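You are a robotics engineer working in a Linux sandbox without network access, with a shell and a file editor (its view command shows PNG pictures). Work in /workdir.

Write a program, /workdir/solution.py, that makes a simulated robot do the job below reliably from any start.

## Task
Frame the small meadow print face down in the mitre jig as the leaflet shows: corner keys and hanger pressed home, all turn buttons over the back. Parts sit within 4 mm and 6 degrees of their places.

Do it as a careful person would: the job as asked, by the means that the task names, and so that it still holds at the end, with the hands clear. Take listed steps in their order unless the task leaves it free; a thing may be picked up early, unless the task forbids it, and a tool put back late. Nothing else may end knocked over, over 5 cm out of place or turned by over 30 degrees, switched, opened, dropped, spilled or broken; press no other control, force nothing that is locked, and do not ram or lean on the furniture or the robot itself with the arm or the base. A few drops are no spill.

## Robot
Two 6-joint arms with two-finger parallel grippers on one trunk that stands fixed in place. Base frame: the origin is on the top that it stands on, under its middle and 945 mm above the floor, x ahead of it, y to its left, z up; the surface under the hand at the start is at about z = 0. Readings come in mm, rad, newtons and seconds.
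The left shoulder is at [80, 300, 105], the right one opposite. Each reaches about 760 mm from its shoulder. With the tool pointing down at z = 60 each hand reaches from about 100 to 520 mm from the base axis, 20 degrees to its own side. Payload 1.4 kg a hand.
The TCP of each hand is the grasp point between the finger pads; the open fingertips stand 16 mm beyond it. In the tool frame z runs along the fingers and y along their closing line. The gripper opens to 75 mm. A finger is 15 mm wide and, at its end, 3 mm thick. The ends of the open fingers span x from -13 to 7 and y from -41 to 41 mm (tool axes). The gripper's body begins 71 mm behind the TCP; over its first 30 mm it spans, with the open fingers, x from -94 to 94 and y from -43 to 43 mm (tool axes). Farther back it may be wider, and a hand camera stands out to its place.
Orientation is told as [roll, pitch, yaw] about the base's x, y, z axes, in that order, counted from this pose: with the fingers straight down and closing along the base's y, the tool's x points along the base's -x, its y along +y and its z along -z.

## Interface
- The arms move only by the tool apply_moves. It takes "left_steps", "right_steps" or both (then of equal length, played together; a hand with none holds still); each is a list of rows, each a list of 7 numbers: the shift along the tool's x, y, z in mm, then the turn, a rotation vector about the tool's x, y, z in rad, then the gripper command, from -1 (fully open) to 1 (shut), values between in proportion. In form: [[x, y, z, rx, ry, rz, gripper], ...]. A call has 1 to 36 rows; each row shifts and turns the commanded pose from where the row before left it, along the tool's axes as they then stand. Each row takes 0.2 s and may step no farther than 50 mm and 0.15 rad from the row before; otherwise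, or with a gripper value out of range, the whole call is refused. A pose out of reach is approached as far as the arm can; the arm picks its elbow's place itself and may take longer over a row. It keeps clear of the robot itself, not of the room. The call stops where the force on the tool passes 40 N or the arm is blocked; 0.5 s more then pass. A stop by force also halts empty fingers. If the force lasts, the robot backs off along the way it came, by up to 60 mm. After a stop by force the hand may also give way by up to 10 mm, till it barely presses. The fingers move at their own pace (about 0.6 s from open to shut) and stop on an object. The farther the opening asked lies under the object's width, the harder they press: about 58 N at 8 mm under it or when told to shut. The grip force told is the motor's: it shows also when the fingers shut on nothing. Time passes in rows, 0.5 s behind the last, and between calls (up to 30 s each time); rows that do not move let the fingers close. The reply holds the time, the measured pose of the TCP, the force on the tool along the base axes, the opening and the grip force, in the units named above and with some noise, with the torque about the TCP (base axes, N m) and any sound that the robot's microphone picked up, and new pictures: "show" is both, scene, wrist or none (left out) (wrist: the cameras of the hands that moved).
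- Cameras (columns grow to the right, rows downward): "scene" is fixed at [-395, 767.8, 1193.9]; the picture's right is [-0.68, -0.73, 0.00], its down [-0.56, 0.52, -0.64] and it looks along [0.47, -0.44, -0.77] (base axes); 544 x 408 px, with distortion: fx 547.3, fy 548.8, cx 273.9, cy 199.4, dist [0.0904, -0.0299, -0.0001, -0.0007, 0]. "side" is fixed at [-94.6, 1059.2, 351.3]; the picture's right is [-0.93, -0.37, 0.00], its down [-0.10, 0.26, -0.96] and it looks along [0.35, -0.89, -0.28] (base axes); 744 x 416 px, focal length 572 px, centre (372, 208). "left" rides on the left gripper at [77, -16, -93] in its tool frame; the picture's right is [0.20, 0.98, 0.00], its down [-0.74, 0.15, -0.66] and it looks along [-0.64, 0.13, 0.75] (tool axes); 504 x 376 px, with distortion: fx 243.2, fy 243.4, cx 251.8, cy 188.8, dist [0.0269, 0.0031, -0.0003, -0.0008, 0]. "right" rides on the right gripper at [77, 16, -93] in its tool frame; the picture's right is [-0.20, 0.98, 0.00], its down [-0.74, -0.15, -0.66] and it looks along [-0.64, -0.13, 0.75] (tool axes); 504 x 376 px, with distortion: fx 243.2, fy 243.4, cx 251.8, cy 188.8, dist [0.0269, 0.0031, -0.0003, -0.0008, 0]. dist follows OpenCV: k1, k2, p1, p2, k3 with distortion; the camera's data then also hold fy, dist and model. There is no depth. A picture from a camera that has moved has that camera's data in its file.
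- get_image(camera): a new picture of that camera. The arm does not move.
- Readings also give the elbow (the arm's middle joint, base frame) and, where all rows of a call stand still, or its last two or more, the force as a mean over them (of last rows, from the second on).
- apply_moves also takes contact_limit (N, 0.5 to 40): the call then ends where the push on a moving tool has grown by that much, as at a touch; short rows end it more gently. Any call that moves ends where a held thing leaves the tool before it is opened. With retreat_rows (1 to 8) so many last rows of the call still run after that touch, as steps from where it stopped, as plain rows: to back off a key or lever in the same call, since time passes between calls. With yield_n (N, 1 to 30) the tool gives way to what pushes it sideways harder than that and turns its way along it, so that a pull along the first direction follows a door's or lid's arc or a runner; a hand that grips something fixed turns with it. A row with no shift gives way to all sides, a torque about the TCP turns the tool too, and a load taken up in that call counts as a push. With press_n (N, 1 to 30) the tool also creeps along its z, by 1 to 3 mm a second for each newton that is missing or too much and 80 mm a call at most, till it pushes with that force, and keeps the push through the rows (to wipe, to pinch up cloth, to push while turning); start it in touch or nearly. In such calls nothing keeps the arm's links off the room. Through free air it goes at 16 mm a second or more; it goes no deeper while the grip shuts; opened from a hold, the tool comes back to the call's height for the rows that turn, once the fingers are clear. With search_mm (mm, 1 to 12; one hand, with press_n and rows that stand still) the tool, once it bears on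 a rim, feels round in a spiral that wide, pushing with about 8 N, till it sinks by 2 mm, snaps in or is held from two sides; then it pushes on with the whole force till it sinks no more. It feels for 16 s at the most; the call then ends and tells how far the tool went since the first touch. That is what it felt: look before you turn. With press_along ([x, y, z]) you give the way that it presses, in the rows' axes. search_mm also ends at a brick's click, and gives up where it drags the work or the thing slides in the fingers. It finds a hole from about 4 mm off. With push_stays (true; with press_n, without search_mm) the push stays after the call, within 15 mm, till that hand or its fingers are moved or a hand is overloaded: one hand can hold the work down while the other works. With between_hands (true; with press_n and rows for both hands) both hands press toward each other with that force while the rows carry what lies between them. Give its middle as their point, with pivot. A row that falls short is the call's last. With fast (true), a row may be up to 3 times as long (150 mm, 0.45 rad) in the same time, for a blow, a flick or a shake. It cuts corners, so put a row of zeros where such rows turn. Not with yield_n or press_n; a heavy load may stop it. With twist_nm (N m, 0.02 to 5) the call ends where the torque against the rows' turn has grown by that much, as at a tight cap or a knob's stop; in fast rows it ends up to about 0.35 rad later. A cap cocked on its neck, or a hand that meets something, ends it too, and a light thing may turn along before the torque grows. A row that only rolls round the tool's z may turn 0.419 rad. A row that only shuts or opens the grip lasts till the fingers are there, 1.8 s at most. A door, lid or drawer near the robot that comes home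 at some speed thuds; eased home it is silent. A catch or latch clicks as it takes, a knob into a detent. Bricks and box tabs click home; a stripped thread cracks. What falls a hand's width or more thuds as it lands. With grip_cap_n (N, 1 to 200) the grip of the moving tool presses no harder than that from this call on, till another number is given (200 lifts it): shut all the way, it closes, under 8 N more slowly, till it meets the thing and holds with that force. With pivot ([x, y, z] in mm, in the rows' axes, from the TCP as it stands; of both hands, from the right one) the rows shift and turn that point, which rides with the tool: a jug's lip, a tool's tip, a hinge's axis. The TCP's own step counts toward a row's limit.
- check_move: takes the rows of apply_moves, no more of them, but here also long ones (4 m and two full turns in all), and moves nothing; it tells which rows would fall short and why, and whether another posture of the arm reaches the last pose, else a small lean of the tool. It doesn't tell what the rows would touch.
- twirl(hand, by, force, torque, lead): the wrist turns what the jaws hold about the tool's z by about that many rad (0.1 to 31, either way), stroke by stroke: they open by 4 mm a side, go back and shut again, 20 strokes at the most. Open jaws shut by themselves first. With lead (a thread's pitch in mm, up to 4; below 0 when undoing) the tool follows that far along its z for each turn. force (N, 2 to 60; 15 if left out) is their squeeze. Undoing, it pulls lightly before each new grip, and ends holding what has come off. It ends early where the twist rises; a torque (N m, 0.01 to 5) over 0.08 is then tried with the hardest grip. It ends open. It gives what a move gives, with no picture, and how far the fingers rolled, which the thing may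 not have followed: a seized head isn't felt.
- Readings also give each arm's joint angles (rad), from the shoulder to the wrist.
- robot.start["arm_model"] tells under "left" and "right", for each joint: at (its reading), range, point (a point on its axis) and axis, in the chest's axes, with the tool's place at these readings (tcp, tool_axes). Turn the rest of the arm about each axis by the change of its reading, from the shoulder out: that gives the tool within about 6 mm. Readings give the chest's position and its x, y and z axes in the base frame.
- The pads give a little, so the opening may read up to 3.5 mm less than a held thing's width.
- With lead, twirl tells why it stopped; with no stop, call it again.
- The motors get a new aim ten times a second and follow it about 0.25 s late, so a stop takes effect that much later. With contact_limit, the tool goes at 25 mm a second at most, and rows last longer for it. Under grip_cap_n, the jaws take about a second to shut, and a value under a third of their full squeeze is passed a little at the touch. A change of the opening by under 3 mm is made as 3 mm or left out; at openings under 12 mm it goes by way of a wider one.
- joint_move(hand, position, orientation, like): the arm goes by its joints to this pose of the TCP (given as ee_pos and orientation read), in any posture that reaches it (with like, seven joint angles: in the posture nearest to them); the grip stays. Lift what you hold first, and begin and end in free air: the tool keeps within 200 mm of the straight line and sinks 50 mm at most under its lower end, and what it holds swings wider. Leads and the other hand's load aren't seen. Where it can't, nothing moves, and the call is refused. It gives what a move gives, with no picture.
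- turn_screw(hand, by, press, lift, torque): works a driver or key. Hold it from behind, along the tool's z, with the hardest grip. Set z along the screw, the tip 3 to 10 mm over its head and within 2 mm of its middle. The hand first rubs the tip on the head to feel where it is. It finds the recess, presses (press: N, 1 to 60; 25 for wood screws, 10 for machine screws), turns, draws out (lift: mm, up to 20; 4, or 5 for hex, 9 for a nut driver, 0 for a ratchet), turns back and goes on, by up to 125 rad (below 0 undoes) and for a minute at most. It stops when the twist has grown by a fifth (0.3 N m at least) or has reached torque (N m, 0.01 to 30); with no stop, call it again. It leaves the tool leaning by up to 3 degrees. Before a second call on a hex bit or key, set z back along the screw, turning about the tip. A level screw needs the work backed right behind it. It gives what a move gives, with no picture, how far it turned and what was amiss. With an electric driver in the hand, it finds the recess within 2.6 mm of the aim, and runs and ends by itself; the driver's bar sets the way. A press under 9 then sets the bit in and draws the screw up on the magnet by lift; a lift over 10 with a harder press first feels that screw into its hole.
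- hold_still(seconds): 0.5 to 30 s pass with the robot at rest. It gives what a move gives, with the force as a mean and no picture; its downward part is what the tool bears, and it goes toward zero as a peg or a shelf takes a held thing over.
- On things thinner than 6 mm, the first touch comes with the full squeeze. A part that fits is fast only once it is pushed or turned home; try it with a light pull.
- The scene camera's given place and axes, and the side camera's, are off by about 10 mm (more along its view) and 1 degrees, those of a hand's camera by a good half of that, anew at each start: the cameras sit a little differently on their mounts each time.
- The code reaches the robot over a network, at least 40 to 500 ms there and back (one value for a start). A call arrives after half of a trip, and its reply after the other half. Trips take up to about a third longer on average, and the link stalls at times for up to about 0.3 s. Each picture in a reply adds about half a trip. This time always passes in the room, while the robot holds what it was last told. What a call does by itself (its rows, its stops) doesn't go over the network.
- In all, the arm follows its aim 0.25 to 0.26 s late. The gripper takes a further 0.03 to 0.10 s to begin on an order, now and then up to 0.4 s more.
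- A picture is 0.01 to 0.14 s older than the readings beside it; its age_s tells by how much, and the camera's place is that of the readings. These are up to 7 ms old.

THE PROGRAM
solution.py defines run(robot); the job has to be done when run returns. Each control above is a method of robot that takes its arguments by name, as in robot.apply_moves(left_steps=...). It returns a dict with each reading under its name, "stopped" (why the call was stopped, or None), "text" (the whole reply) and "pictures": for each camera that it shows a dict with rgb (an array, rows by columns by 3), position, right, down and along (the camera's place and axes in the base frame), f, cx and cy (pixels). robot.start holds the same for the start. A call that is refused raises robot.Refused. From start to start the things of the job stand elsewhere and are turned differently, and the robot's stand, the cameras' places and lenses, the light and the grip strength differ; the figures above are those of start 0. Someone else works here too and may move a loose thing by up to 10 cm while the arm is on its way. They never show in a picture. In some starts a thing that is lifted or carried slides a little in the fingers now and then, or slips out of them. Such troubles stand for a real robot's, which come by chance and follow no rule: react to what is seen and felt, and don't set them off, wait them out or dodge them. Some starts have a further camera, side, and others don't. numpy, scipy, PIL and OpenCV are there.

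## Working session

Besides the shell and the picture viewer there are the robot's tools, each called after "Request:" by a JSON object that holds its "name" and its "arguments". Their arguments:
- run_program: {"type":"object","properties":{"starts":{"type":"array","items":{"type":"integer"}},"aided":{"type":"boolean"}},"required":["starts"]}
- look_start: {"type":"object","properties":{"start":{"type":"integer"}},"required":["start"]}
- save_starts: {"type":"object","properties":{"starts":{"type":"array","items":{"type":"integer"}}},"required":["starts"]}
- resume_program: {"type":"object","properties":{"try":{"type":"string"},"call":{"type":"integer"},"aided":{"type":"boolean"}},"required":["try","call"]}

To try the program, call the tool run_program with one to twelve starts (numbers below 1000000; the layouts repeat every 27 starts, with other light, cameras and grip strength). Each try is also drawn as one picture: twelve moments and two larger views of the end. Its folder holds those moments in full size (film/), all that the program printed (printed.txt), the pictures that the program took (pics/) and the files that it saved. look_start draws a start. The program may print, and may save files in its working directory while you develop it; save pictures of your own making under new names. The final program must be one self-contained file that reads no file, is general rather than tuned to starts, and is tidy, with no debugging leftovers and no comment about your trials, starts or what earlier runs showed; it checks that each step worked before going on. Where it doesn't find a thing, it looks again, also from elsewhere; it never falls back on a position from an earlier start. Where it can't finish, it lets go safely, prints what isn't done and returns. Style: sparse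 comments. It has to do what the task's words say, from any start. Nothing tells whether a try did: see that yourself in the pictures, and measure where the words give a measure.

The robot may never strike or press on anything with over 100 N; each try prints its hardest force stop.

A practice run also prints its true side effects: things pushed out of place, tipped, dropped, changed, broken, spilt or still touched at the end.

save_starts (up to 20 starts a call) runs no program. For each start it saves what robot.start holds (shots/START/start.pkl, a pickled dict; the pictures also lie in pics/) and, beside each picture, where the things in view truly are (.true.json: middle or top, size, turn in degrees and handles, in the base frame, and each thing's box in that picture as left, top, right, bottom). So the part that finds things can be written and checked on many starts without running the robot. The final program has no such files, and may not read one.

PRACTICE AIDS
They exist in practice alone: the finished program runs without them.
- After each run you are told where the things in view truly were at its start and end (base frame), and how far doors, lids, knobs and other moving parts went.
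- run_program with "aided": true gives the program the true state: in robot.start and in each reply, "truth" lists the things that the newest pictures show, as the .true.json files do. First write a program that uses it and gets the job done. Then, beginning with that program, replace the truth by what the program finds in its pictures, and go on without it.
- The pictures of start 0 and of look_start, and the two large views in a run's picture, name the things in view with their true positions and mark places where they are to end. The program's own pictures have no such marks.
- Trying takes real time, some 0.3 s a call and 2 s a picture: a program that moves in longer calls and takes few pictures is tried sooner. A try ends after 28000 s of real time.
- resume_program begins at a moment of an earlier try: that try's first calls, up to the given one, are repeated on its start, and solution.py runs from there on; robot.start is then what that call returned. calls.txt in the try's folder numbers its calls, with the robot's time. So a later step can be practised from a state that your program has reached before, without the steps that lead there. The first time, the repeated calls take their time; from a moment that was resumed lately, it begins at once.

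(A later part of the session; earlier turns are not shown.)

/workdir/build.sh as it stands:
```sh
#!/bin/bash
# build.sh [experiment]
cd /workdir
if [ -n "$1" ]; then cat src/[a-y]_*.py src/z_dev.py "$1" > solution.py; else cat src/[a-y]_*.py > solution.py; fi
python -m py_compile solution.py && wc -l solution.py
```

```bash
cd /workdir && cat src/i_frame.py src/j_sheets.py
```

```text
# ---------------------------------------------------------------- the frame

ENTERED = 1.8


class Joiner(Handler):
    """Lays the mouldings and keys their corners."""

    def lay_moulding(self, arm, goal):
        thing = arm.load
        for offset, across in ((0, -6, 28), 1.5), ((0, -6, 15), None), ((0, -.6, 14), 1.), ((0, 0, 9), .6):
            self.bear(arm, goal @ pose(offset), across, height=2, angle=.6, tries=5)
        tool = goal @ inv(arm.hold)
        for radius, height in (3, 8), (6, 2), (10, 4), (10, 7):
            arm.wiggle(shift(z=-5) @ tool, radius, 3, shift(z=height) @ tool)
            if self.offset(arm, goal)[2] < .8:
                break
        self.let_go(arm, goal)
        self.stand_back(arm, thing)
        ends = [(x, 0, 0) for x in thing.kind.extent[:2]]
        return (abs(app(inv(goal) @ thing.T, ends) - ends) < [2, 1.6, 2.3]).all()

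    def enter(self, arm, goal, height):
        """Lowers the load into a close fit that begins this high over the goal; gives the height at which it stays."""
        tool = goal @ inv(arm.hold)
        arm.dip(shift(z=height - 1) @ tool, arm.hold[:3, 3], 4.5, 2.5)
        arm.move(shift(z=-3) @ tool, 4)
        if self.offset(arm, goal)[2] > ENTERED:
            arm.wiggle(shift(z=-4) @ tool, 6, 5, shift(z=height) @ tool)
        return self.offset(arm, goal)[2]

    def insert(self, arm, goal, height, hover, locate):
        """Sets the load into the fit that locate finds, trying beside it after a miss; gives its place."""
        self.snapped = False
        for along, across in [(0, 0), (1.3, 0), (-1.3, 0), (0, 0), (0, 1.3), (0, -1.3)] + circle(2.6, n=6):
            self.bear(arm, shift(z=height + hover) @ goal, 1.5, height=2, angle=1, tries=4)
            pic = self.check_hold(arm)
            goal, ray = locate(arm, pic, goal), (arm.T @ arm.hold)[:3, 3] - pic.T[:3, 3]
            aim = pose(app(turn(z=np.degrees(np.arctan2(ray[1], ray[0]))), (along, across, 0))) @ goal
            stay = self.enter(arm, aim, height)
            if self.snapped or stay < ENTERED:
                return aim
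            if stay > height:  # an early touch: the load hangs farther along the camera's ray than it seemed
                arm.hold = inv(arm.T) @ pose(ray / ray[2] * (height - 1 - stay) * .8) @ arm.T @ arm.hold
            arm.lift(hover + 3)
        raise Failed(f'the {arm.load.kind.name} does not go in')

    def press_home(self, arm, top):
        """Pushes on a point with the shut fingertips till something snaps, unless the part stands too high to be in."""
        tool = pose(top + [0, 0, 4], arm.T[:3, :3]) @ shift(z=-TIP)
        arm.move(shift(z=14) @ tool)
        arm.fingers(0)
        arm.move(tool)
        say('tips', tw(inv(tool) @ arm.T), arm.force)
        if arm.T[2, 3] - tool[2, 3] < 6:
            arm.settle(tool, 1, 2, 2, tries=5)
            arm.push(30)
        arm.move(shift(z=14) @ tool)

    def find_slot(self, arm, pic, goal):
        corner = goal @ shift(z=-16)
        slot = Fit([pic], KEY_SLOT.among(corner, [(KEY, arm.T @ arm.hold)]), corner, [1, 1, .2, 0, 0, .7], (4, 3, 2, 2))
        say('slot', slot.share, slot.count, tw(inv(corner) @ slot.T))
        return lying(slot.T, goal[2, 3]) if slot.share > .5 else goal

    def press_key(self, arm, goal):
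        thing = arm.load
        home = shift(z=-8) @ self.insert(arm, self.find_slot(arm, arm.picture, goal), 6, 8, self.find_slot)
        top = app(home, (0, 0, 17))
        self.let_go(arm, home)
        for attempt in range(3):
            if not self.snapped:
                if attempt or arm.T[2, 2] > -np.cos(rad(15)):
                    arm.lift(20)
                    arm = self.point_at(top)[0]
                with suppress(Short):
                    self.press_home(arm, top)
            if self.snapped:
                self.put(thing, home)
                arm.lift(20)
                return True
            self.stand_back(arm, thing)
            say('key', tw(inv(home) @ thing.T))
            x, y, z = app(inv(home), thing.T[:3, 3])
            if np.hypot(x, y) > 6 or z > 11:
                return False
            top = app(home, (x / 2, y / 2, 17))
        return z < 1.8

    def lay_mouldings(self):
        self.find_rack()
        self.fit_all([(name, self.jig @ slot) for name, slot in SIDES.values()], self.lay_moulding, self.jig[:3, 3] + [0, 330, 0])

    def set_keys(self):
        near = self.jig[:3, 3] + [-40, -300, 0]
        self.search({'key': 4, 'hanger': 1}, near)
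        self.fit_all([('key', self.jig @ corner @ shift(z=16)) for corner in CORNERS], self.press_key, near)


# ---------------------------------------------------------------- the sheets

class Stacker(Joiner):
    """The right hand draws each sheet from the rack and passes it to the left, which lays it in like a lid."""

    def pinch(self, thing, G):
        """Grips a sheet in the rack with the hand upright, since a leaning sheet wedges in its slot."""
        arm = self.right
        arm.gap = OPEN
        arm.travel(shift(z=50) @ thing.T @ G)
        starts = [thing.T @ shift(z=z) for z in (0, -4, 4)]
        fit = best_fit([self.look(arm)], self.scene(thing, thing.T), starts, [.5, .7, 2, .5, 1, .2], (8, 6, 4, 3, 2), .75)
        aside = (inv(thing.T @ G) @ fit.T @ G)[1, 3] * (fit.share > .55)
        say('racked', fit.share, fit.count, tw(inv(thing.T) @ fit.T), aside)
        goal = thing.T @ G @ shift(y=aside / 2)
        arm.gap = 28
        arm.move(shift(z=20) @ goal)
        arm.settle(shift(z=20) @ goal, 1.5, 3, 1.5, tries=4)
        arm.move(goal, 8)
        arm.settle(goal, 1, 1, .8, tries=5)
        if apart(arm.T, goal)[0] < 4:
            hold = inv(arm.T) @ thing.T
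            arm.fingers(0)
            say('grip', arm.opening, tw(inv(goal) @ arm.T), arm.force)
            if self.pinches(arm, thing):
                return squared(hold, G)
        raise Lost(f'the {thing.kind.name} was missed')

    def draw(self, name):
        """Takes a sheet out of the rack."""
        arm, thing, failed = self.right, self.racked[name], Counter()
        for _ in range(5):
            self.find_rack()
            costs = {}
            for (_, i), cost in self.grips(thing, thing.T, [(arm, i) for i in range(thing.kind.exact)]).items():
                q = arm.joints(shift(z=50) @ thing.T @ thing.kind.grasps[i][1])
                if margin(q) > .02 and arm.clearance(q, OPEN, other=False) > 1:
                    costs[i] = cost + .15 / min(margin(q), .3) + 3 * failed[i]
            if not costs:
                raise Failed(f'the {name} is out of reach')
            i = min(costs, key=costs.get)
            say('draw', name, i, list(costs))
            try:
                arm.load, arm.hold = thing, self.pinch(thing, thing.kind.grasps[i][1])
                del self.racked[name], self.obstacles[thing]
                arm.move(shift(z=35) @ arm.T, 8)
                say('drawn', arm.force)
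                return arm.move(self.clear_of_rack(thing) @ inv(arm.hold), 15)
            except Failed as trouble:
                if arm.load and not isinstance(trouble, Slipped):
                    raise
                say('TROUBLE', trouble)
                arm.load, self.racked[name] = None, thing
                failed[i] += 1
                arm.fingers(28)
                arm.lift(40)
        raise Failed(f'the {name} could not be taken')

    def clear_of_rack(self, thing):
        """The nearest pose in a drawn sheet's own plane at which it is clear of the others."""
        arm, rack = self.right, [box(self.rack, -89, 89, -95, 95, 0, 133)]
        middle = self.rack @ pose(app(inv(self.rack), thing.T[:3, 3]))
        for back, up, pitch in sorted(itertools.product(range(0, 241, 40), (50, 100, 155, 185), (0, 12, 24, 36)), key=sum):
            T = middle @ shift(-back, 0, up) @ turn(y=-pitch) @ inv(middle) @ thing.T
            if box_gaps(moved(T, thing.kind.balls), rack).min() > 12 and \
                    min(map(margin, arm.line(T @ inv(arm.hold)))) > .02 and arm.room(T @ inv(arm.hold)) > 12:
                return T
        return shift(z=15) @ arm.T @ arm.hold

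    def pinches(self, arm, thing):
        return .4 < arm.opening < thing.kind.width + 1.5

    def meetings(self, G):
        """Poses of the right hand's sheet at which the left can take it by the grasp G, the best first."""
        giver, taker, options = self.right, self.left, []
        for _ in range(600):
            x, y, z, yaw, pitch, roll = self.random.uniform((280, -150, 200, -80, 0, 25), (380, 100, 280, -20, 40, 60))
            S = flat(x, y, z, yaw) @ turn(roll, pitch) @ pose(R=in_rack('back')[:3, :3])
            qs = [arm.joints(T @ shift(z=back)) for arm, T in ((giver, S @ inv(giver.hold)), (taker, S @ G)) for back in (0, -50)]
            if min(map(margin, qs)) > .15:
                room = min(*(arm.clearance(q, 30, other=False) for arm, q in zip((giver, giver, taker, taker), qs)),
                           ball_gap(giver.balls(qs[0], loaded=False), taker.balls(qs[2], 30)))
                options.append((min(room, 45) + 30 * min(min(map(margin, qs)), .35) - abs(y - self.jig[1, 3]) / 100, S))
        say('handover', sorted(round(o[0], 1) for o in options)[-3:])
        return [S for _, S in sorted(options, key=lambda option: -option[0])]

    def hand_over(self, G):
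        giver, taker = self.right, self.left
        thing = giver.load
        for S in self.meetings(G)[:4]:
            try:
                giver.travel(S @ inv(giver.hold))
                goal = giver.T @ giver.hold @ G
                taker.gap = 30
                taker.travel(goal @ shift(z=-50))
                taker.move(goal, 10)
                taker.settle(goal, 1, 1, 1, tries=5)
                hold = inv(taker.T) @ giver.T @ giver.hold
                taker.fingers(0)
                say('taken', taker.opening, giver.opening, tw(inv(goal) @ taker.T), taker.force, giver.force)
                if self.pinches(taker, thing):
                    break
                G = G @ shift(z=8)
            except Slipped:
                raise
            except Failed as trouble:
                say('TROUBLE', trouble)
            taker.fingers(30)
            if taker.clearance(taker.q) < 15:
                taker.move(taker.T @ shift(z=-50))
            taker.park()
        else:
            raise Failed(f'the {thing.kind.name} was not handed over')
        giver.fingers(30)
        giver.load, taker.load, taker.hold = None, thing, squared(hold, G)
        giver.move(giver.T @ shift(z=-45))

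    def hinged(self, level, angle, gap=0., height=0.):
        """Pose of a sheet that leans with its right edge on this level, so far from the rebate's wall."""
        return self.jig @ shift(0, gap - 90.5, level + height) @ turn(x=angle) @ shift(y=SHEET[1])

    def measure_sheet(self, pic):
        """Learns from the right hand's picture how the sheet sits in the left hand; tells whether it was seen."""
        arm = self.left
        if not self.pinches(arm, arm.load):
            raise Slipped(f'the {arm.load.kind.name} slipped out')
        T = arm.T @ arm.hold
        starts = [T @ shift(x, y) for y in (0, -4, 4) for x in (0, -4, 4)]
        fit = best_fit([pic], self.scene(arm.load, T), starts, [3, 3, 1.5, .7, .7, 1], (8, 6, 4, 3, 2), .92)
        if fit.share < .85:
            pads = T @ shift(*app(inv(arm.hold), (0, 0, TIP - 6))[:2])
            starts = [pads @ turn(z=a) @ shift(x, y) @ inv(pads) @ T for a in (0, -4, 4, -8, 8) for x in (0, -8, 8) for y in (0, -9, 9, 18)]
            slid = best_fit([pic], self.scene(arm.load, T), starts, [6, 6, 2, 1, 1, 4], (16, 11, 7, 5, 3, 2), .88)
            fit = slid if slid.share > fit.share + .06 else fit
        say('sheet', fit.share, fit.count, tw(inv(T) @ fit.T))
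        if fit.share > .5:
            arm.hold = inv(arm.T) @ fit.T
        return fit.share > .5

    def lower_edge(self, level):
        """Sets the sheet's right edge down inside the rebate."""
        arm, corners = self.left, [(x, -SHEET[1], 0) for x in (-SHEET[0], SHEET[0])]
        arm.travel(self.hinged(DEPTH, 22, 8, 24) @ inv(arm.hold))
        self.measure_sheet(self.right.view(app(self.jig, (0, -50, 40)), 205, 95, 10))
        for _ in range(5):
            arm.move(self.hinged(DEPTH, 20, 6, 7) @ inv(arm.hold), 8)
            self.measure_sheet(self.look(self.right))
            for z, gap, height in (DEPTH + 3, 6, 2), (DEPTH - 3, 5.5, 1.2), ((DEPTH - 3 + level) / 2, 3.5, 2), (level, 3, 2):
                arm.settle(self.hinged(z, 20, gap) @ inv(arm.hold), .7, height, .7, app(arm.hold, np.mean(corners, 0)), 4)
                say('settled', app(inv(self.jig) @ arm.T @ arm.hold, corners).ravel())
            seen = self.measure_sheet(self.look(self.right))
            x, y, z = app(inv(self.jig) @ arm.T @ arm.hold, corners).T
            say('edge', x, y, z, arm.force)
            if seen and abs(x.mean()) < 1.5 and z.max() < max(level + 2, DEPTH - 4) and (level > LIP or y.max() < -85.3):
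                return y.mean() + 90.5
        raise Failed(f'the {arm.load.kind.name} does not enter the frame')

    def slide_off(self, level, distance):
        """Opens, slides the sheet this far to the wall, lowers it on the steepening lower finger and draws that away."""
        arm, gap = self.left, 30.
        G, rest = inv(arm.hold), shift(0, SHEET[1], arm.load.kind.width / 2 - gap / 2)
        bite = SHEET[1] - app(G, (0, 0, TIP))[1] + 2
        arm.fingers(gap)
        arm.load = None
        first, poses = (inv(self.jig) @ self.hinged(level, 20) @ rest)[2, 3], []
        for t in np.linspace(0, 1, 16)[1:]:
            z = first + ramp(t, .2, 1) * (DEPTH + 5 + bite * np.sin(rad(50)) - first)
            y = np.sqrt((2 * SHEET[1]) ** 2 - (z - level) ** 2) - 93.5 + (distance + 3) * ramp(t, .2, 0)
            poses.append(self.jig @ shift(0, y, z) @ turn(x=20 + 30 * ramp(t, .2, 1)) @ inv(rest) @ G)
        arm.follow([arm.joints(T) for T in poses])
        say('ramp', bite, tw(inv(poses[-1]) @ arm.T), app(inv(self.jig) @ arm.T, [(0, 15, 16), (0, -15, 16)]).ravel())
        arm.move(shift(y=bite * .65 + 15) @ poses[-1], 4)
        arm.move(shift(0, 55, 50) @ poses[-1])

    def post(self, pic, others=()):
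        """Fit of the post on the back, taken to lie flush in the frame."""
        starts = [self.jig @ shift(POST_AT + x, y, DEPTH) for x in (0, 5, -5) for y in (0, 5, -5)]
        fit = best_fit([pic], POST.among(starts[0], others), starts, [5, 5, 0, 0, 0, 0], (8, 5, 3, 2))
        say('post', fit.share, fit.count, tw(inv(starts[0]) @ fit.T))
        return fit.T if fit.share > .6 else None

    def lies_flat(self, name, pic):
        """A sheet that is in leaves the rebate's edges bare; the back, as brown as they, is judged by its post."""
        if name == 'back':
            T = self.post(pic)
            return T is not None and abs(app(inv(self.jig) @ T, (-POST_AT, 1.5, 0))[:2]).max() < 3
        edges = [(x, 90.5, 21) for x in range(-56, 57, 8)] + [(x, y, DEPTH) for x in (-66.2, 66.2) for y in range(-80, 81, 10)]
        bare = pic.read('solid', app(self.jig, edges))
        say('bare', (bare < .15).sum(), (bare >= .15).sum(), np.sort(bare)[:6])
        return (bare < .15).sum() < 5 and (bare >= .15).sum() > 20

    def rub(self, name, radius):
        """Drags a sheet by its left end to the right and round, with the shut fingertips, so that it drops off the rim."""
        arm, tool = self.point_at(app(self.jig, (0, 76, DEPTH + THICKNESS[name])))
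        arm.move(shift(z=-9) @ tool, 8)
        dragged = pose(-radius * self.jig[:3, 1] - 9 * UP) @ tool
        arm.move(dragged, 3)
        say('dragged', tw(inv(tool) @ arm.T), arm.force)
        arm.wiggle(shift(z=-2) @ blend(shift(z=-9) @ tool, dragged, .4), radius)
        say('rubbed', tw(inv(tool) @ arm.T), arm.force)
        arm.move(shift(z=40) @ tool)

    def shove(self):
        """Pushes a sheet off the left rim by its edge, with the shut fingertips, beside the turn button."""
        arm = self.left
        path = [self.jig @ grasp(15, y, DEPTH + z, 0, 0) for y, z in ((152, 3), (110, 2.5), (101, -1.5), (91.3, -1.5))]
        arm.gap = OPEN
        arm.travel(shift(z=50) @ path[-1])
        self.look(arm)
        arm.fingers(0)
        arm.move(shift(z=40) @ path[0])
        arm.move(path[0])
        for T in path:
            arm.move(T, 4)
            arm.settle(T, 1.2, 2 if T is path[-1] else 1.2, 2, tries=3)
            say('shove', app(inv(self.jig) @ arm.T, (0, 0, TIP)), arm.force)
        arm.move(shift(0, 6, 6) @ path[-1])
        arm.move(shift(0, 6, 45) @ path[-1])

    def seat(self, name):
        pic = self.look(self.right)
        for radius, heading in (0, 80), (10, 60), (14, 95), (0, 80), (20, 60), (14, 95):
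            if self.lies_flat(name, pic):
                return
            if radius:
                self.rub(name, radius)
            else:
                self.shove()
            pic = self.right.view(app(self.jig, (0, 0, DEPTH)), 220, heading, 10, 25)
        if not self.lies_flat(name, pic):
            raise Failed(f'the {name} does not lie flat in the frame')

    def lay_sheet(self, name, level):
        self.draw(name)
        self.hand_over(edge_grasp(name, 24, SHEET[1], -82))
        checkpoint(self, 'handed ' + name)
        self.lay_in(name, level)

    def lay_in(self, name, level):
        thing = self.left.load
        self.slide_off(level, self.lower_edge(level))
        self.put(thing, self.jig @ shift(z=level))
        thing.placed = True
        self.seat(name)
        self.floor = level + THICKNESS[name]

    def lay_sheets(self):
        level = LIP
        for name, thickness in THICKNESS.items():
            if name in self.racked:
                self.lay_sheet(name, level)
            elif self.left.load and self.left.load.kind.name == name: self.lay_in(name, level)  # DEV
            level += thickness
```

```bash
cd /workdir && cat src/k_finish.py src/z_dev.py dev/full.py; cat tmp/t_plan.py; cat tools/lib.py
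```

```text
# ---------------------------------------------------------------- buttons and hanger

class Framer(Stacker):
    """Closes the back and mounts the hanger."""

    def find_button(self, pic, pivot, expected):
        """A button's pivot and its angle from the moulding, or None if the picture does not show it."""
        starts = [pivot @ turn(z=a) for a in sorted(range(0, 111, 15), key=lambda a: abs(a - expected))]
        fit = best_fit([pic], BUTTON, starts, [1, 1, .3, 0, 0, 12], (5, 3, 2, 2))
        say('button', fit.share, fit.count, tw(inv(pivot) @ fit.T))
        if fit.share > .6 and fit.count > 15:
            angle = yaw_of(inv(pivot) @ fit.T)
            return fit.T @ turn(z=-angle), angle

    def sweep(self, pivot, angle):
        """The arm and the grip on a button's tab that turn it farthest towards square, with the angle reached."""
        options, angles = [], np.linspace(angle, 90, 13)
        for arm, heading, pitch in itertools.product(self.arms, (0, 180), (0, 12, -12, 25)):
            G = grasp(14, 0, 4, heading, pitch)
            spare = np.minimum.accumulate([min(margin(arm.joints(shift(z=z) @ pivot @ turn(z=a) @ G)) for z in (0, 35)) for a in angles])
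            n = (spare > .05).sum()
            if n > 3:
                options.append((n - abs(pitch) / 20 + min(spare[n - 1], .3), arm, G, angles[n - 1]))
        if not options:
            raise Failed('a turn button is out of reach')
        return max(options, key=lambda option: option[0])[1:]

    def swing(self, arm, pivot, G, angle, end):
        """Grips a button's tab and takes it round; gives the angle that it should have now."""
        tool = pivot @ turn(z=angle) @ G
        arm.gap = 16
        with suppress(Short):
            arm.move(shift(z=13) @ tool)
            arm.settle(shift(z=13) @ tool, 1.5, 3, 1.5, tries=3)
            arm.move(tool, 5)
            arm.settle(tool, 1, 1, 1.5, tries=4)
            arm.fingers(0)
            say('tab', arm.name, arm.opening, angle, end, tw(inv(tool) @ arm.T), arm.force)
            if 1 < arm.opening < 5:
                arm.follow([arm.joints(pivot @ turn(z=a) @ G) for a in np.linspace(angle, end, int(abs(end - angle) / 5) + 2)], False)
                arm.settle(pivot @ turn(z=end) @ G, 2, 2, 1.2, tries=3)
                say('turned', arm.opening, tw(inv(pivot @ turn(z=end) @ G) @ arm.T), arm.force)
                angle = end
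        arm.fingers(16)
        arm.move(shift(z=32) @ pivot @ turn(z=angle) @ G)
        return angle

    def turn_button(self, pivot, angle):
        for _ in range(7):
            arm, G, end = self.sweep(pivot, angle)
            arm.gap = OPEN
            arm.travel(shift(z=32) @ pivot @ turn(z=angle) @ G)
            found = self.find_button(self.look(arm), pivot, angle) or self.find_button(arm.view(pivot[:3, 3], 150), pivot, angle)
            if found:
                at, angle = found
                if abs(angle - 90) < 4:
                    return
                distance, twisted = apart(arm.T, shift(z=32) @ pivot @ turn(z=angle) @ G)
                if distance < 12 and twisted < 9:
                    angle = self.swing(arm, at, G, angle, end)
        raise Failed('a turn button could not be turned')

    def turn_buttons(self, expected=0.):
        for side, (name, slot) in SIDES.items():
            for x in PIVOTS[name]:
                pivot = self.jig @ slot @ shift(x, 2, DEPTH)
                self.turn_button(pivot, expected)
                self.obstacles[f'{side} button {x}'] = box(pivot, -5, 5, -5, 22, 0, 14)

    def find_post(self, arm, pic, goal):
        T = self.post(pic, [(HANGER, arm.T @ arm.hold)])
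        return goal if T is None else pose(T[:3, 3], goal[:3, :3])

    def press_hanger(self, arm, goal):
        thing = arm.load
        goal = self.insert(arm, self.find_post(arm, arm.picture, goal), 5.5, 24, self.find_post)
        arm.push(18)
        self.let_go(arm, goal)
        self.stand_back(arm, thing)
        say('hanger', self.snapped, tw(inv(goal) @ thing.T))
        askew = abs(yaw_of(inv(self.jig) @ thing.T))
        if not self.snapped and askew < 3 and apart(goal, thing.T)[0] < 6:
            top = app(goal, (0, 0, 9))
            arm = self.point_at(top)[0]
            self.press_home(arm, top)
            self.stand_back(arm, thing)
            say('hanger', self.snapped, tw(inv(goal) @ thing.T))
        return self.snapped

    def mount_hanger(self):
        self.fit_all([('hanger', self.jig @ shift(POST_AT, 0, DEPTH))], self.press_hanger, self.jig[:3, 3] + [-40, -300, 0])
        if any(thing.placed and abs(yaw_of(inv(self.jig) @ thing.T)) > 6 for thing in self.named('hanger')):
            raise Failed('the hanger sits askew')
        self.turn_buttons(90.)

    def withdraw(self, arm):
        """Sets down whatever the hand still holds and takes the hand away."""
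        for _ in range(2):
            with suppress(Failed):
                if arm.load:
                    drop = next(d for d in range(0, 900, 3) if arm.room(shift(z=-d) @ arm.T, skip=('low', 'unseen')) < 0)
                    arm.move(shift(z=-drop) @ arm.T)
                    arm.fingers(arm.load.kind.width + 20)
                    arm.load = None
                if arm.clearance(arm.q, other=False) < 5:
                    arm.move(arm.T @ shift(z=-45))
            arm.park()


def run(robot):
    job = Framer(robot)
    steps = {'finding the jig': job.calibrate, 'mouldings': job.lay_mouldings, 'corner keys': job.set_keys,
             'sheets': job.lay_sheets, 'turn buttons': job.turn_buttons, 'hanger': job.mount_hanger}
    try:
        for name in list(steps):
            steps[name]()
            del steps[name]
        print('The print is framed.')
    except Exception as trouble:
        print(f'Stopped: {trouble}. Not done: {", ".join(steps)}.')
    for arm in job.arms:
        try:
            job.withdraw(arm)
        except Exception as trouble:
            print(f'The {arm.name} hand could not be taken away: {trouble}.')
# ---------------------------------------------------------------- development harness
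import pickle, glob, os, io, traceback, time as _time
np.set_printoptions(precision=2, suppress=True, linewidth=170)
_log = open('log.txt', 'w', buffering=1)
_S = dict(calls=0, pics=0, job=None)
def say(*a): print(f"[{_S['calls']} p{_S['pics']}]", *[round(x, 2) if isinstance(x, float) else x for x in a], file=_log)
def tw(T): return untwist(T) * [1, 1, 1, 57.3, 57.3, 57.3]
class _Proxy:
    def __init__(s, r): s.r = r; s.start = r.start; s.Refused = r.Refused
    def __getattr__(s, n):
        f = getattr(s.r, n)
        def g(**k):
            _S['calls'] += 1
            try: r = f(**k)
            except s.Refused as e:
                say('REFUSED', n, e); raise
            odd = {a: b for a, b in r.items() if b and not any(w in a for w in ('ee_pos', 'orientation', 'force', 'torque', 'opening', 'joint', 'elbow', 'chest', 'text', 'time', 'pictures', 'truth'))}
            if odd: say('ODD', n, {a: b for a, b in k.items() if 'steps' not in a}, str(odd)[:400])
            return r
        return g
_look = Arm.look
def _logged_look(self):
    pic = _look(self); _S['pics'] += 1
    if _S['pics'] > _S.get('most', 999): raise RuntimeError('too many pictures')
    d = dict(pic.data); d['rgb'] = cv2.imencode('.png', d['rgb'])[1]
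    with open('pics.pkl', 'ab') as f: pickle.dump((_S['pics'], self.side, d, pic.mount, pic.opening, pic.T, self.q, self.way), f)
    return pic
Arm.look = _logged_look
class _Keep:
    def __init__(s, data): s.data = data
class _P(pickle.Pickler):
    def persistent_id(s, o):
        if isinstance(o, _Proxy): return 'robot'
        if isinstance(o, type) and globals().get(o.__name__) is o and o.__module__ == _P.__module__: return o.__name__
        if isinstance(o, Kind): return ('kind', o.name)
def checkpoint(job, name):
    job.call('hold_still', seconds=.5)
    for a in job.arms: a.picture = _Keep(a.picture.data)
    with open(f"ck_{job.reply['time']:.1f}.pkl", 'wb') as f: _P(f).dump((job, _S['calls']))
    say('CHECKPOINT', name, 't', job.reply['time'])
def restore(robot):
    def load(p):
        u = pickle.Unpickler(open(p, 'rb')); u.persistent_load = lambda k: robot if k == 'robot' else KINDS[k[1]] if isinstance(k, tuple) else globals().get(k)
        return u.load()
    if 'FROM' in globals():
        job, n = load('/workdir/runs/' + FROM); job.call('hold_still', seconds=.5)
        for a in job.arms: a.aim, a.aim_known = a.read, False
        return job
    for p in sorted(glob.glob("/workdir/runs/*/ck_*.pkl"))[::-1]:
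        if abs(float(p.split('ck_')[1][:-4]) - robot.start['time']) > 2.5: continue
        job, n = load(p)
        if 'left_ee_pos' not in robot.start or norm(np.array(job.reply['left_ee_pos']) - robot.start['left_ee_pos']) + norm(np.array(job.reply['right_ee_pos']) - robot.start['right_ee_pos']) < 2:
            _S['calls'] = n; say('restored', p); return job
    raise RuntimeError('no checkpoint at %s' % robot.start['time'])
def dev_run(robot, cls, body):
    robot = _Proxy(robot); t = _time.time(); c = _time.process_time()
    job = restore(robot) if robot.start['time'] > 0 else cls(robot)
    _S['job'] = job
    try: body(job)
    except Exception:
        say(traceback.format_exc()); print(traceback.format_exc().strip().split(chr(10))[-1][-100:])
    say('END real', _time.time() - t, 'cpu', _time.process_time() - c)
def body(job):
    _S['most'] = _S['pics'] + 260
    steps = ['calibrate', 'lay_mouldings', 'set_keys', 'lay_sheets', 'turn_buttons', 'mount_hanger']
    job.done = getattr(job, 'done', [])
    try:
        for name in steps:
            if name in job.done: continue
            getattr(job, name)(); job.done.append(name); checkpoint(job, name)
        print('DONE')
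    finally:
        say('leaving'); say(traceback.format_exc())
        for arm in job.arms: job.withdraw(arm)
def run(robot): dev_run(robot, Framer, body)
exec(open('/workdir/tools/lib.py').read()); exec(open('/workdir/tools/fake.py').read())
def setup(s):
    j=Framer(Fake(s)); tr=truth(s)
    sheets=[x for x in tr if x['name']=='foam filler sheet']
    Jy=-85 if sheets and sheets[0]['centre'][1]<-320 else 115
    j.set_jig(flat(300,Jy,12)); j.set_leaflet(j.jig@shift(135,45 if s==13 else 0,-12),212); j.obstacles['low']=box(np.eye(4),0,640,-700,750,0,30)
    j.racked={n:Thing(KINDS[n],None) for n in THICKNESS}
    f=sheets[0]; j.set_rack(flat(f['centre'][0],f['centre'][1],0,wrap(f['yaw'],180)))
    for x in tr:
        n=x['name']
        if 'walnut moulding' in n and x['centre'][1]<560+Jy+85:
            k=KINDS[n.split()[0]]; j.put(Thing(k,None),flat(*x['centre'][:2],0,x['yaw']))
        elif n=='dovetail key': j.put(Thing(KINDS['key'],None),flat(*x['centre'][:2],0,x['yaw']-45))
        elif n=='press-on hanger': j.put(Thing(KINDS['hanger'],None),flat(*x['centre'][:2],0,x['yaw']+90)@shift(-9.4))
    return j
def sim(j,goals):
    n=0; txt=''
    while goals:
        t=time.time(); found=j.next_carry(goals,Counter())
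        if not found: return txt+' NOWAY %s'%[(t.kind.name,t.T[:2,3].round(),round(yaw_of(t.T))) for t in j.named(*[g[0] for g in goals]) if not t.placed]
        k,thing,((arm,i),T,last)=found; j.put(thing,T); n+=1; txt+=arm.name[0].upper() if last else arm.name[0]
        if time.time()-t>6: txt+='(%d s)'%(time.time()-t)
        if last: thing.placed=True; del goals[k]
        if n>16: return txt+' LOOP'
    return txt
if __name__=='__main__':
  for s in map(int,sys.argv[1:]):
    j=setup(s); c=Counter(t.kind.name for t in j.things)
    out=[s,j.jig[1,3],[c[k] for k in('short','long','key','hanger')]]
    if c['short']==2==c['long']: out.append(sim(j,[(name,j.jig@slot) for name,slot in SIDES.values()]))
    else:
        for t in j.named(*LENGTHS): j.forget(t)
        for name,slot in SIDES.values(): t=Thing(KINDS[name],None); j.put(t,j.jig@slot); t.placed=True
    out.append(sim(j,[('key',j.jig@c_@shift(z=16)) for c_ in CORNERS[:c['key']]]))
    lv=LIP
    for name,th in THICKNESS.items():
        t=j.racked[name]; g=[i for (by,i) in j.grips(t,t.T) if by is j.right and margin(by.joints(shift(z=50)@t.T@t.kind.grasps[i][1]))>.02]
        out.append(len(g)); del j.racked[name]; j.put(t,j.jig@shift(z=lv)); t.placed=True; lv+=th; j.floor=lv
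    for side,(name,slot) in SIDES.items():
        for x in PIVOTS[name]: j.obstacles[f'{side} button {x}']=box(j.jig@slot@shift(x,2,DEPTH),-5,5,-5,22,0,14)
    if c['hanger']: out.append(sim(j,[('hanger',j.jig@shift(POST_AT,0,DEPTH))]))
    print(*out,flush=True)
import glob,pickle,sys,json,time
sys.path[:0]=['/workdir/tools']
for _f in sorted(glob.glob('/workdir/src/[a-y]_*.py')): exec(compile(open(_f).read(),_f,'exec'))
np.set_printoptions(precision=2, suppress=True, linewidth=170)
from show import grid
def overlay(pic,items=(),scale=2,gamma=.8,box=None,flip=True,rgb=None,text=''):
    src=np.clip(pic.im if rgb is None else rgb,0,255)
    im=cv2.resize((255*(src[:,:,::-1]/255)**gamma).astype(np.uint8),None,fx=scale,fy=scale,interpolation=cv2.INTER_CUBIC)
    for shape,T in items:
        uv=shape.outline(pic,inv(pic.T)@T,gap=3/scale*1.5)[1] if isinstance(shape,Shape) else pic.pixels(app(T,shape))[0]
        for u in (uv+.5)*scale-.5:
            if 0<=u[0]<im.shape[1]-1 and 0<=u[1]<im.shape[0]-1: im[int(u[1]+.5),int(u[0]+.5)]=(0,255,0)
    if box is not None:
        if len(box)==2:
            c=pic.pixels(np.array([box[0]],float))[0][0]; h=box[1]; c=np.clip(c,h,pic.size-h); box=[c[0]-h,c[1]-h,c[0]+h,c[1]+h]
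        b=(np.array(box)*scale).astype(int); im=im[b[1]:b[3],b[0]:b[2]]
    im=np.ascontiguousarray(im[::-1,::-1] if flip else im)
    if text: cv2.putText(im,str(text),(4,18),0,.6,(0,0,255),2)
    return im
def mapview(pic):
    m=pic.maps; return (m['blue'][...,None]*[0,0,255]+m['yellow'][...,None]*[255,255,0]+m['wood'][...,None]*[200,0,0]+m['finger'][...,None]*[0,110,0]+pic.hidden[...,None]*[40,40,40]).astype(np.float32)
def qof(r,c): return joints_for(1 if c=='left' else -1,pose(r[c+'_ee_pos'],Rotation.from_euler('xyz',r[c+'_orientation']).as_matrix()@DOWN))
def oldpics(run,cal='006_start4'):
    xs,Jg,mounts,_=pickle.load(open('/workdir/tmp/cal.pkl','rb'))[cal]; L=pickle.load(open(f'/workdir/runs/{run}/log.pkl','rb')); out={}
    for i,r in enumerate(L):
        for c,d in r.get('pictures',{}).items():
            sd=1 if c=='left' else -1; q=qof(r,c)
            out[i]=Picture(d,mounts[sd],r[c+'_opening'],Calibration(sd,xs[sd]).pose(q,np.clip((q-qof(L[i-1],c))/.002,-1,1))@mounts[sd])
    return out,Jg
def rectify(pic,T,x0,x1,y0,y1,res,gamma=.7,ticks=5):
    X,Y=np.meshgrid(np.arange(x0,x1,res),np.arange(y1,y0,-res)); uv=pic.pixels(app(T,np.stack([X,Y,0*X],-1)))[0].astype(np.float32)
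    im=cv2.remap(pic.im,uv[...,0],uv[...,1],cv2.INTER_CUBIC); im=(255*(np.clip(im[:,:,::-1],0,255)/255)**gamma).astype(np.uint8)
    if ticks:
        for x in np.arange(np.ceil(x0/ticks)*ticks,x1,ticks):
            for y in np.arange(np.ceil(y0/ticks)*ticks,y1,ticks): cv2.circle(im,(int((x-x0)/res+.5),int((y1-y)/res+.5)),2 if x==0 or y==0 else 1,(0,255,0),-1)
    return im
def shapefit(make,P,names,views,reaches=(4,3,2,2),slack=(3,3,3,2,2,2),sig=2.):
    """views: [pics,T]; make(P) must keep its edges in order."""
    P=np.array(P,float); sig=np.ones(len(P))*sig
    for reach in reaches:
        S=make(P); dE=[(make(P+e*.01).edges-S.edges)/.01 for e in np.eye(len(P))]; A=np.diag(1/sig**2); B=np.zeros(len(P)); al=[]
        for v in views:
            v[1]=Fit(v[0],S,v[1],slack,(reach,reach)).T; T=v[1]; Js=[];Jp=[];R=[]
            for pic in v[0]:
                C=inv(pic.T)@T; X,uv,N,k=S.outline(pic,C,2.); k=S.kinds[k]
                if not len(X): continue
                ok,at=find_edges(pic,uv,N,k,reach); X,N,at=X[ok],N[ok],at[ok]
                a=S.edges[:,0]; d=S.edges[:,1]-a; t=np.clip(((X[:,None]-a)*d).sum(2)/(d*d).sum(1),0,1); i=norm(a+t[...,None]*d-X[:,None],axis=2).argmin(1); t=t[np.arange(len(i)),i][:,None]
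                f=lambda C,X:((pic.project(app(C,X))-at)*N).sum(1); r=f(C,X); R.append(r)
                Jp.append(np.stack([(f(C@twist(e*1e-4),X)-r)/1e-4 for e in np.eye(6)],1)); Js.append(np.stack([(f(C,X+.01*(D[i,0]*(1-t)+D[i,1]*t))-r)/.01 for D in dE],1))
            if not R: continue
            r=np.concatenate(R); w=np.sqrt(1/(1+(r/(reach/4))**2))[:,None]; Jp=np.vstack(Jp)*w; Js=np.vstack(Js)*w; s=np.r_[slack[:3],rad(slack[3:])]+1e-6
            Hp=Jp.T@Jp+np.diag(1/s**2); K=Js.T@Jp@np.linalg.inv(Hp); A+=Js.T@Js-K@Jp.T@Js; B+=Js.T@(r*w[:,0])-K@Jp.T@(r*w[:,0]); al.append(r)
        P=P-np.linalg.solve(A,B); al=np.concatenate(al)
    print(len(al),'med',np.median(abs(al)).round(3),dict(zip(names.split(),P.round(2).tolist())),'sd',np.sqrt(np.diag(np.linalg.inv(A))).round(2))
    return P
def rundir(run):
    import os
    return f'/workdir/runs/{run}' if os.path.isdir(f'/workdir/runs/{run}') else sorted(glob.glob(f'/workdir/runs/{run}*'))[0]
def loadpics(run):
    run=rundir(run); out={}
    class Lazy(dict):
        def __getitem__(s,i):
            n,side,d,m,o,T,q,way=dict.__getitem__(s,i); d=dict(d); d['rgb']=cv2.imdecode(d['rgb'],1); p=Picture(d,m,o,T); p.side,p.q,p.way,p.data=side,q,way,d; return p
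    out=Lazy()
    with open(run+'/pics.pkl','rb') as f:
        while True:
            try: x=pickle.load(f); out[x[0]]=x
            except EOFError: return out
def loadjob(run,k=-1):
    p=sorted(glob.glob(rundir(run)+'/ck_*.pkl'),key=lambda p:float(p.split('ck_')[1][:-4]))[k]
    u=pickle.Unpickler(open(p,'rb')); u.persistent_load=lambda k:KINDS[k[1]] if isinstance(k,tuple) else globals().get(k); return u.load()[0]
def sheet(run,idx,scale=.8,cols=4,gamma=.8,out='/workdir/tmp/a.png'):
    P=loadpics(run); grid([overlay(P[i],scale=scale,gamma=gamma,text=i) for i in idx if i in P],cols,out)
def truth(start):
    out=[]
    for f in glob.glob(f'/workdir/shots/{start if start<30 else start%27}/pics/*.true.json'):
        t=json.load(open(f))
        for x in (t if isinstance(t,list) else t['things']):
            k=x.get('centre')
            if not any(y['name']==x['name'] and y.get('centre')==k for y in out): out.append(x)
    return out
def rehide(p,job):
    a=job.left if p.side>0 else job.right
    for x in job.arms: x.load=None
    p.hide(a.balls(p.q)[-14:]); return p
def near_truth(t,start):
    c=app(t.T,(np.mean(t.kind.extent[:2]),0,0)); b=min((x for x in truth(start) if 'size' in x),key=lambda x:norm(np.array(x['centre'][:2])-c[:2]))
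    return b['name'],(c[:2]-b['centre'][:2]).round(1),round(wrap(yaw_of(t.T)-b['yaw']),1)
class _Keep: pass
say=lambda *a:None
tw=lambda T: (untwist(T)*[1,1,1,57.3,57.3,57.3]).round(2)
checkpoint=say
def edgeview(p,shape,T,reach,box,scale=4,gamma=.6):
    X,uv,N,k=shape.outline(p,inv(p.T)@T); ok,at=find_edges(p,uv,N,shape.kinds[k],reach)
    im=overlay(p,[],scale=scale,gamma=gamma,flip=False)
    for u,a,o in zip(uv,at,ok):
        u=((u+.5)*scale).astype(int); a=((a+.5)*scale).astype(int)
        cv2.circle(im,tuple(u),1,(0,255,0) if o else (255,0,255),-1)
        if o: cv2.line(im,tuple(u),tuple(a),(0,0,255),1)
    b=np.array(box)*scale
    return np.ascontiguousarray(im[b[1]:b[3],b[0]:b[2]][::-1,::-1])
```

```bash
cd /workdir && (time python tmp/t_plan.py 0 1 2 3 4 5 6 7 8 9 10 11 12 > tmp/plan_a.txt 2>&1 &  python tmp/t_plan.py 13 14 15 16 17 18 19 20 21 23 24 25 26 > tmp/plan_b.txt 2>&1; wait); cat tmp/plan_a.txt tmp/plan_b.txt; cat tmp/t_mock.py; cat tools/fake.py
```

```text
0 115.0 [2, 2, 4, 1] l(9 s)LLLL LRlLrL 10 11 16 18 19 R
1 -85.0 [2, 2, 4, 1] l(10 s)RRLlR RRRR 10 4 18 14 9 R
2 -85.0 [2, 2, 4, 1] RlRLlR RLRrR 10 6 17 16 10 R
3 115.0 [2, 2, 4, 1] L(6 s)LLL LRrLrL 12 12 20 20 20 rL
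4 -85.0 [2, 2, 4, 1] l(11 s)RLLL RRrRrR 12 10 20 19 18 R
5 -85.0 [2, 2, 4, 1] R(6 s)lRLL RRRrR 11 10 20 19 18 R
6 -85.0 [2, 2, 3, 1] l(9 s)RRLlR RRR 13 13 21 21 20 R
7 115.0 [2, 2, 4, 1] LLLlL LRrLlR 6 8 13 14 16 R
8 -85.0 [2, 2, 3, 1] l(11 s)RRLlR RLrR 12 12 21 20 19 rR
9 -85.0 [2, 2, 4, 1] l(11 s)RRLlR RRRR 10 10 19 18 18 R
10 115.0 [2, 2, 3, 0] LLlLlL LRrL 10 11 18 18 19
11 115.0 [2, 2, 4, 1] LLLlL rLRrLrR 14 14 21 22 22 R
12 115.0 [2, 2, 4, 1] LLLlL LRrLrR 10 10 14 18 18 R
13 -85.0 [2, 2, 4, 1] l(10 s)RRLlR RRrRrR 12 11 20 20 18 rR
14 115.0 [2, 2, 4, 1] LLLlL LRrLrR 11 12 18 20 20 R
15 -85.0 [2, 2, 4, 1] l(11 s)RRLlR RRRrR 10 6 18 14 10 R
16 115.0 [2, 2, 4, 1] LLLlL LRLR 10 11 18 18 19 R
17 -85.0 [2, 2, 4, 1] l(9 s)RRlRlR RRRrR 13 12 21 20 20 R
18 115.0 [2, 2, 4, 1] LLLlL LRrLlR 13 14 20 22 22 R
19 -85.0 [2, 2, 4, 1] l(8 s)RRLL RRRrR 12 10 21 20 17 R
20 -85.0 [2, 2, 4, 1] l(10 s)RLLlR RRRR 10 6 15 16 14 R
21 -85.0 [2, 2, 3, 1] l(9 s)RRlRlR RRR 10 8 18 16 14 rR
23 115.0 [2, 2, 4, 1] LLLlL LRrLR 8 10 13 18 18 R
24 -85.0 [2, 2, 4, 1] l(11 s)RRLlR RRRrR 13 12 21 20 20 R
25 -85.0 [2, 2, 4, 1] RRLlR RRr(6 s)RrR 10 10 18 18 18 R
26 115.0 [2, 2, 4, 1] LLLlL rLRrLR 9 12 14 18 20 L
src=open('/workdir/tmp/t_plan.py').read().split("if __name__")[0]; exec(src)
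import traceback
_S={'calls':0}
j=setup(2); P=loadpics('024_start2')
j.robot.r['pictures']={'left':P[36].data,'right':P[53].data}; j.calibrated=True
for a in j.arms: a.aim_known=True; a.park(); a.look()
for t in j.named(*LENGTHS): j.forget(t)
for name,slot in SIDES.values(): t=Thing(KINDS[name],None); j.put(t,j.jig@slot); t.placed=True
def attempt(f,*a):
    try: print(f.__name__,f(*a))
    except Failed as e: print(f.__name__,'Failed',e)
goal=j.jig@CORNERS[0]@shift(z=16)
k,thing,((arm,i),T,last)=j.next_carry([('key',goal)],Counter())
attempt(j.pick,arm,thing,i)
arm.load,arm.hold=thing,inv(thing.kind.grasps[i][1]); arm.gap=20; arm.lift(60)
attempt(j.carry,arm,T); attempt(j.press_key,arm,T)
print(arm.load, j.robot.n)
arm.load=thing; arm.gap=20; print(j.recover(arm,thing,Failed('x')), thing.T[:3,3])
attempt(j.search,{'key':5},np.array([300,-300,0.]))
thing=j.named('hanger')[0]; goal=j.jig@shift(POST_AT,0,DEPTH)
k,thing,((arm,i),T,last)=j.next_carry([('hanger',goal)],Counter())
arm.load,arm.hold=thing,inv(thing.kind.grasps[i][1]); arm.gap=18
attempt(j.carry,arm,T); attempt(j.press_hanger,arm,T)
for a in j.arms: attempt(j.withdraw,a)
class Fake:
    """Ideal robot for checking the planning code offline."""
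    class Refused(Exception): pass
    def __init__(s,start=4):
        s.start=pickle.load(open(f'/workdir/shots/{start}/start.pkl','rb')); s.r=dict(s.start); s.n=0
        s.T={c:pose(s.start[c+'_ee_pos'],Rotation.from_euler('xyz',s.start[c+'_orientation']).as_matrix()@DOWN) for c in('left','right')}
    def rep(s):
        for c,T in s.T.items(): s.r[c+'_ee_pos']=T[:3,3].tolist(); s.r[c+'_orientation']=Rotation.from_matrix(T[:3,:3]@DOWN).as_euler('xyz').tolist()
        return dict(s.r)
    def apply_moves(s,**k):
        for c in s.T:
            for row in k.get(c+'_steps',[]):
                assert norm(row[:3])<=50 and norm(row[3:6])<=.15; s.T[c]=s.T[c]@twist(row[:6]); s.n+=1; s.r[c+'_opening']=(1-row[6])*37.5
        return s.rep()
    def joint_move(s,**k): return s.rep()
    def get_image(s,camera): return s.rep()
real	3m55.764s
user	3m52.978s
sys	0m0.133s
```

```bash
cd /workdir && python tmp/t_mock.py 2>&1 | tail -20; ./build.sh dev/full.py
```

```text
pick Failed the key is gone
carry None
press_key Failed the key is not where it was put
None 188
[299.87 -29.64  17.1 ] [299.87 -29.64  17.1 ]
search None
carry None
press_hanger Failed the hanger is not where it was put
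withdraw None
withdraw None
2272 solution.py
```

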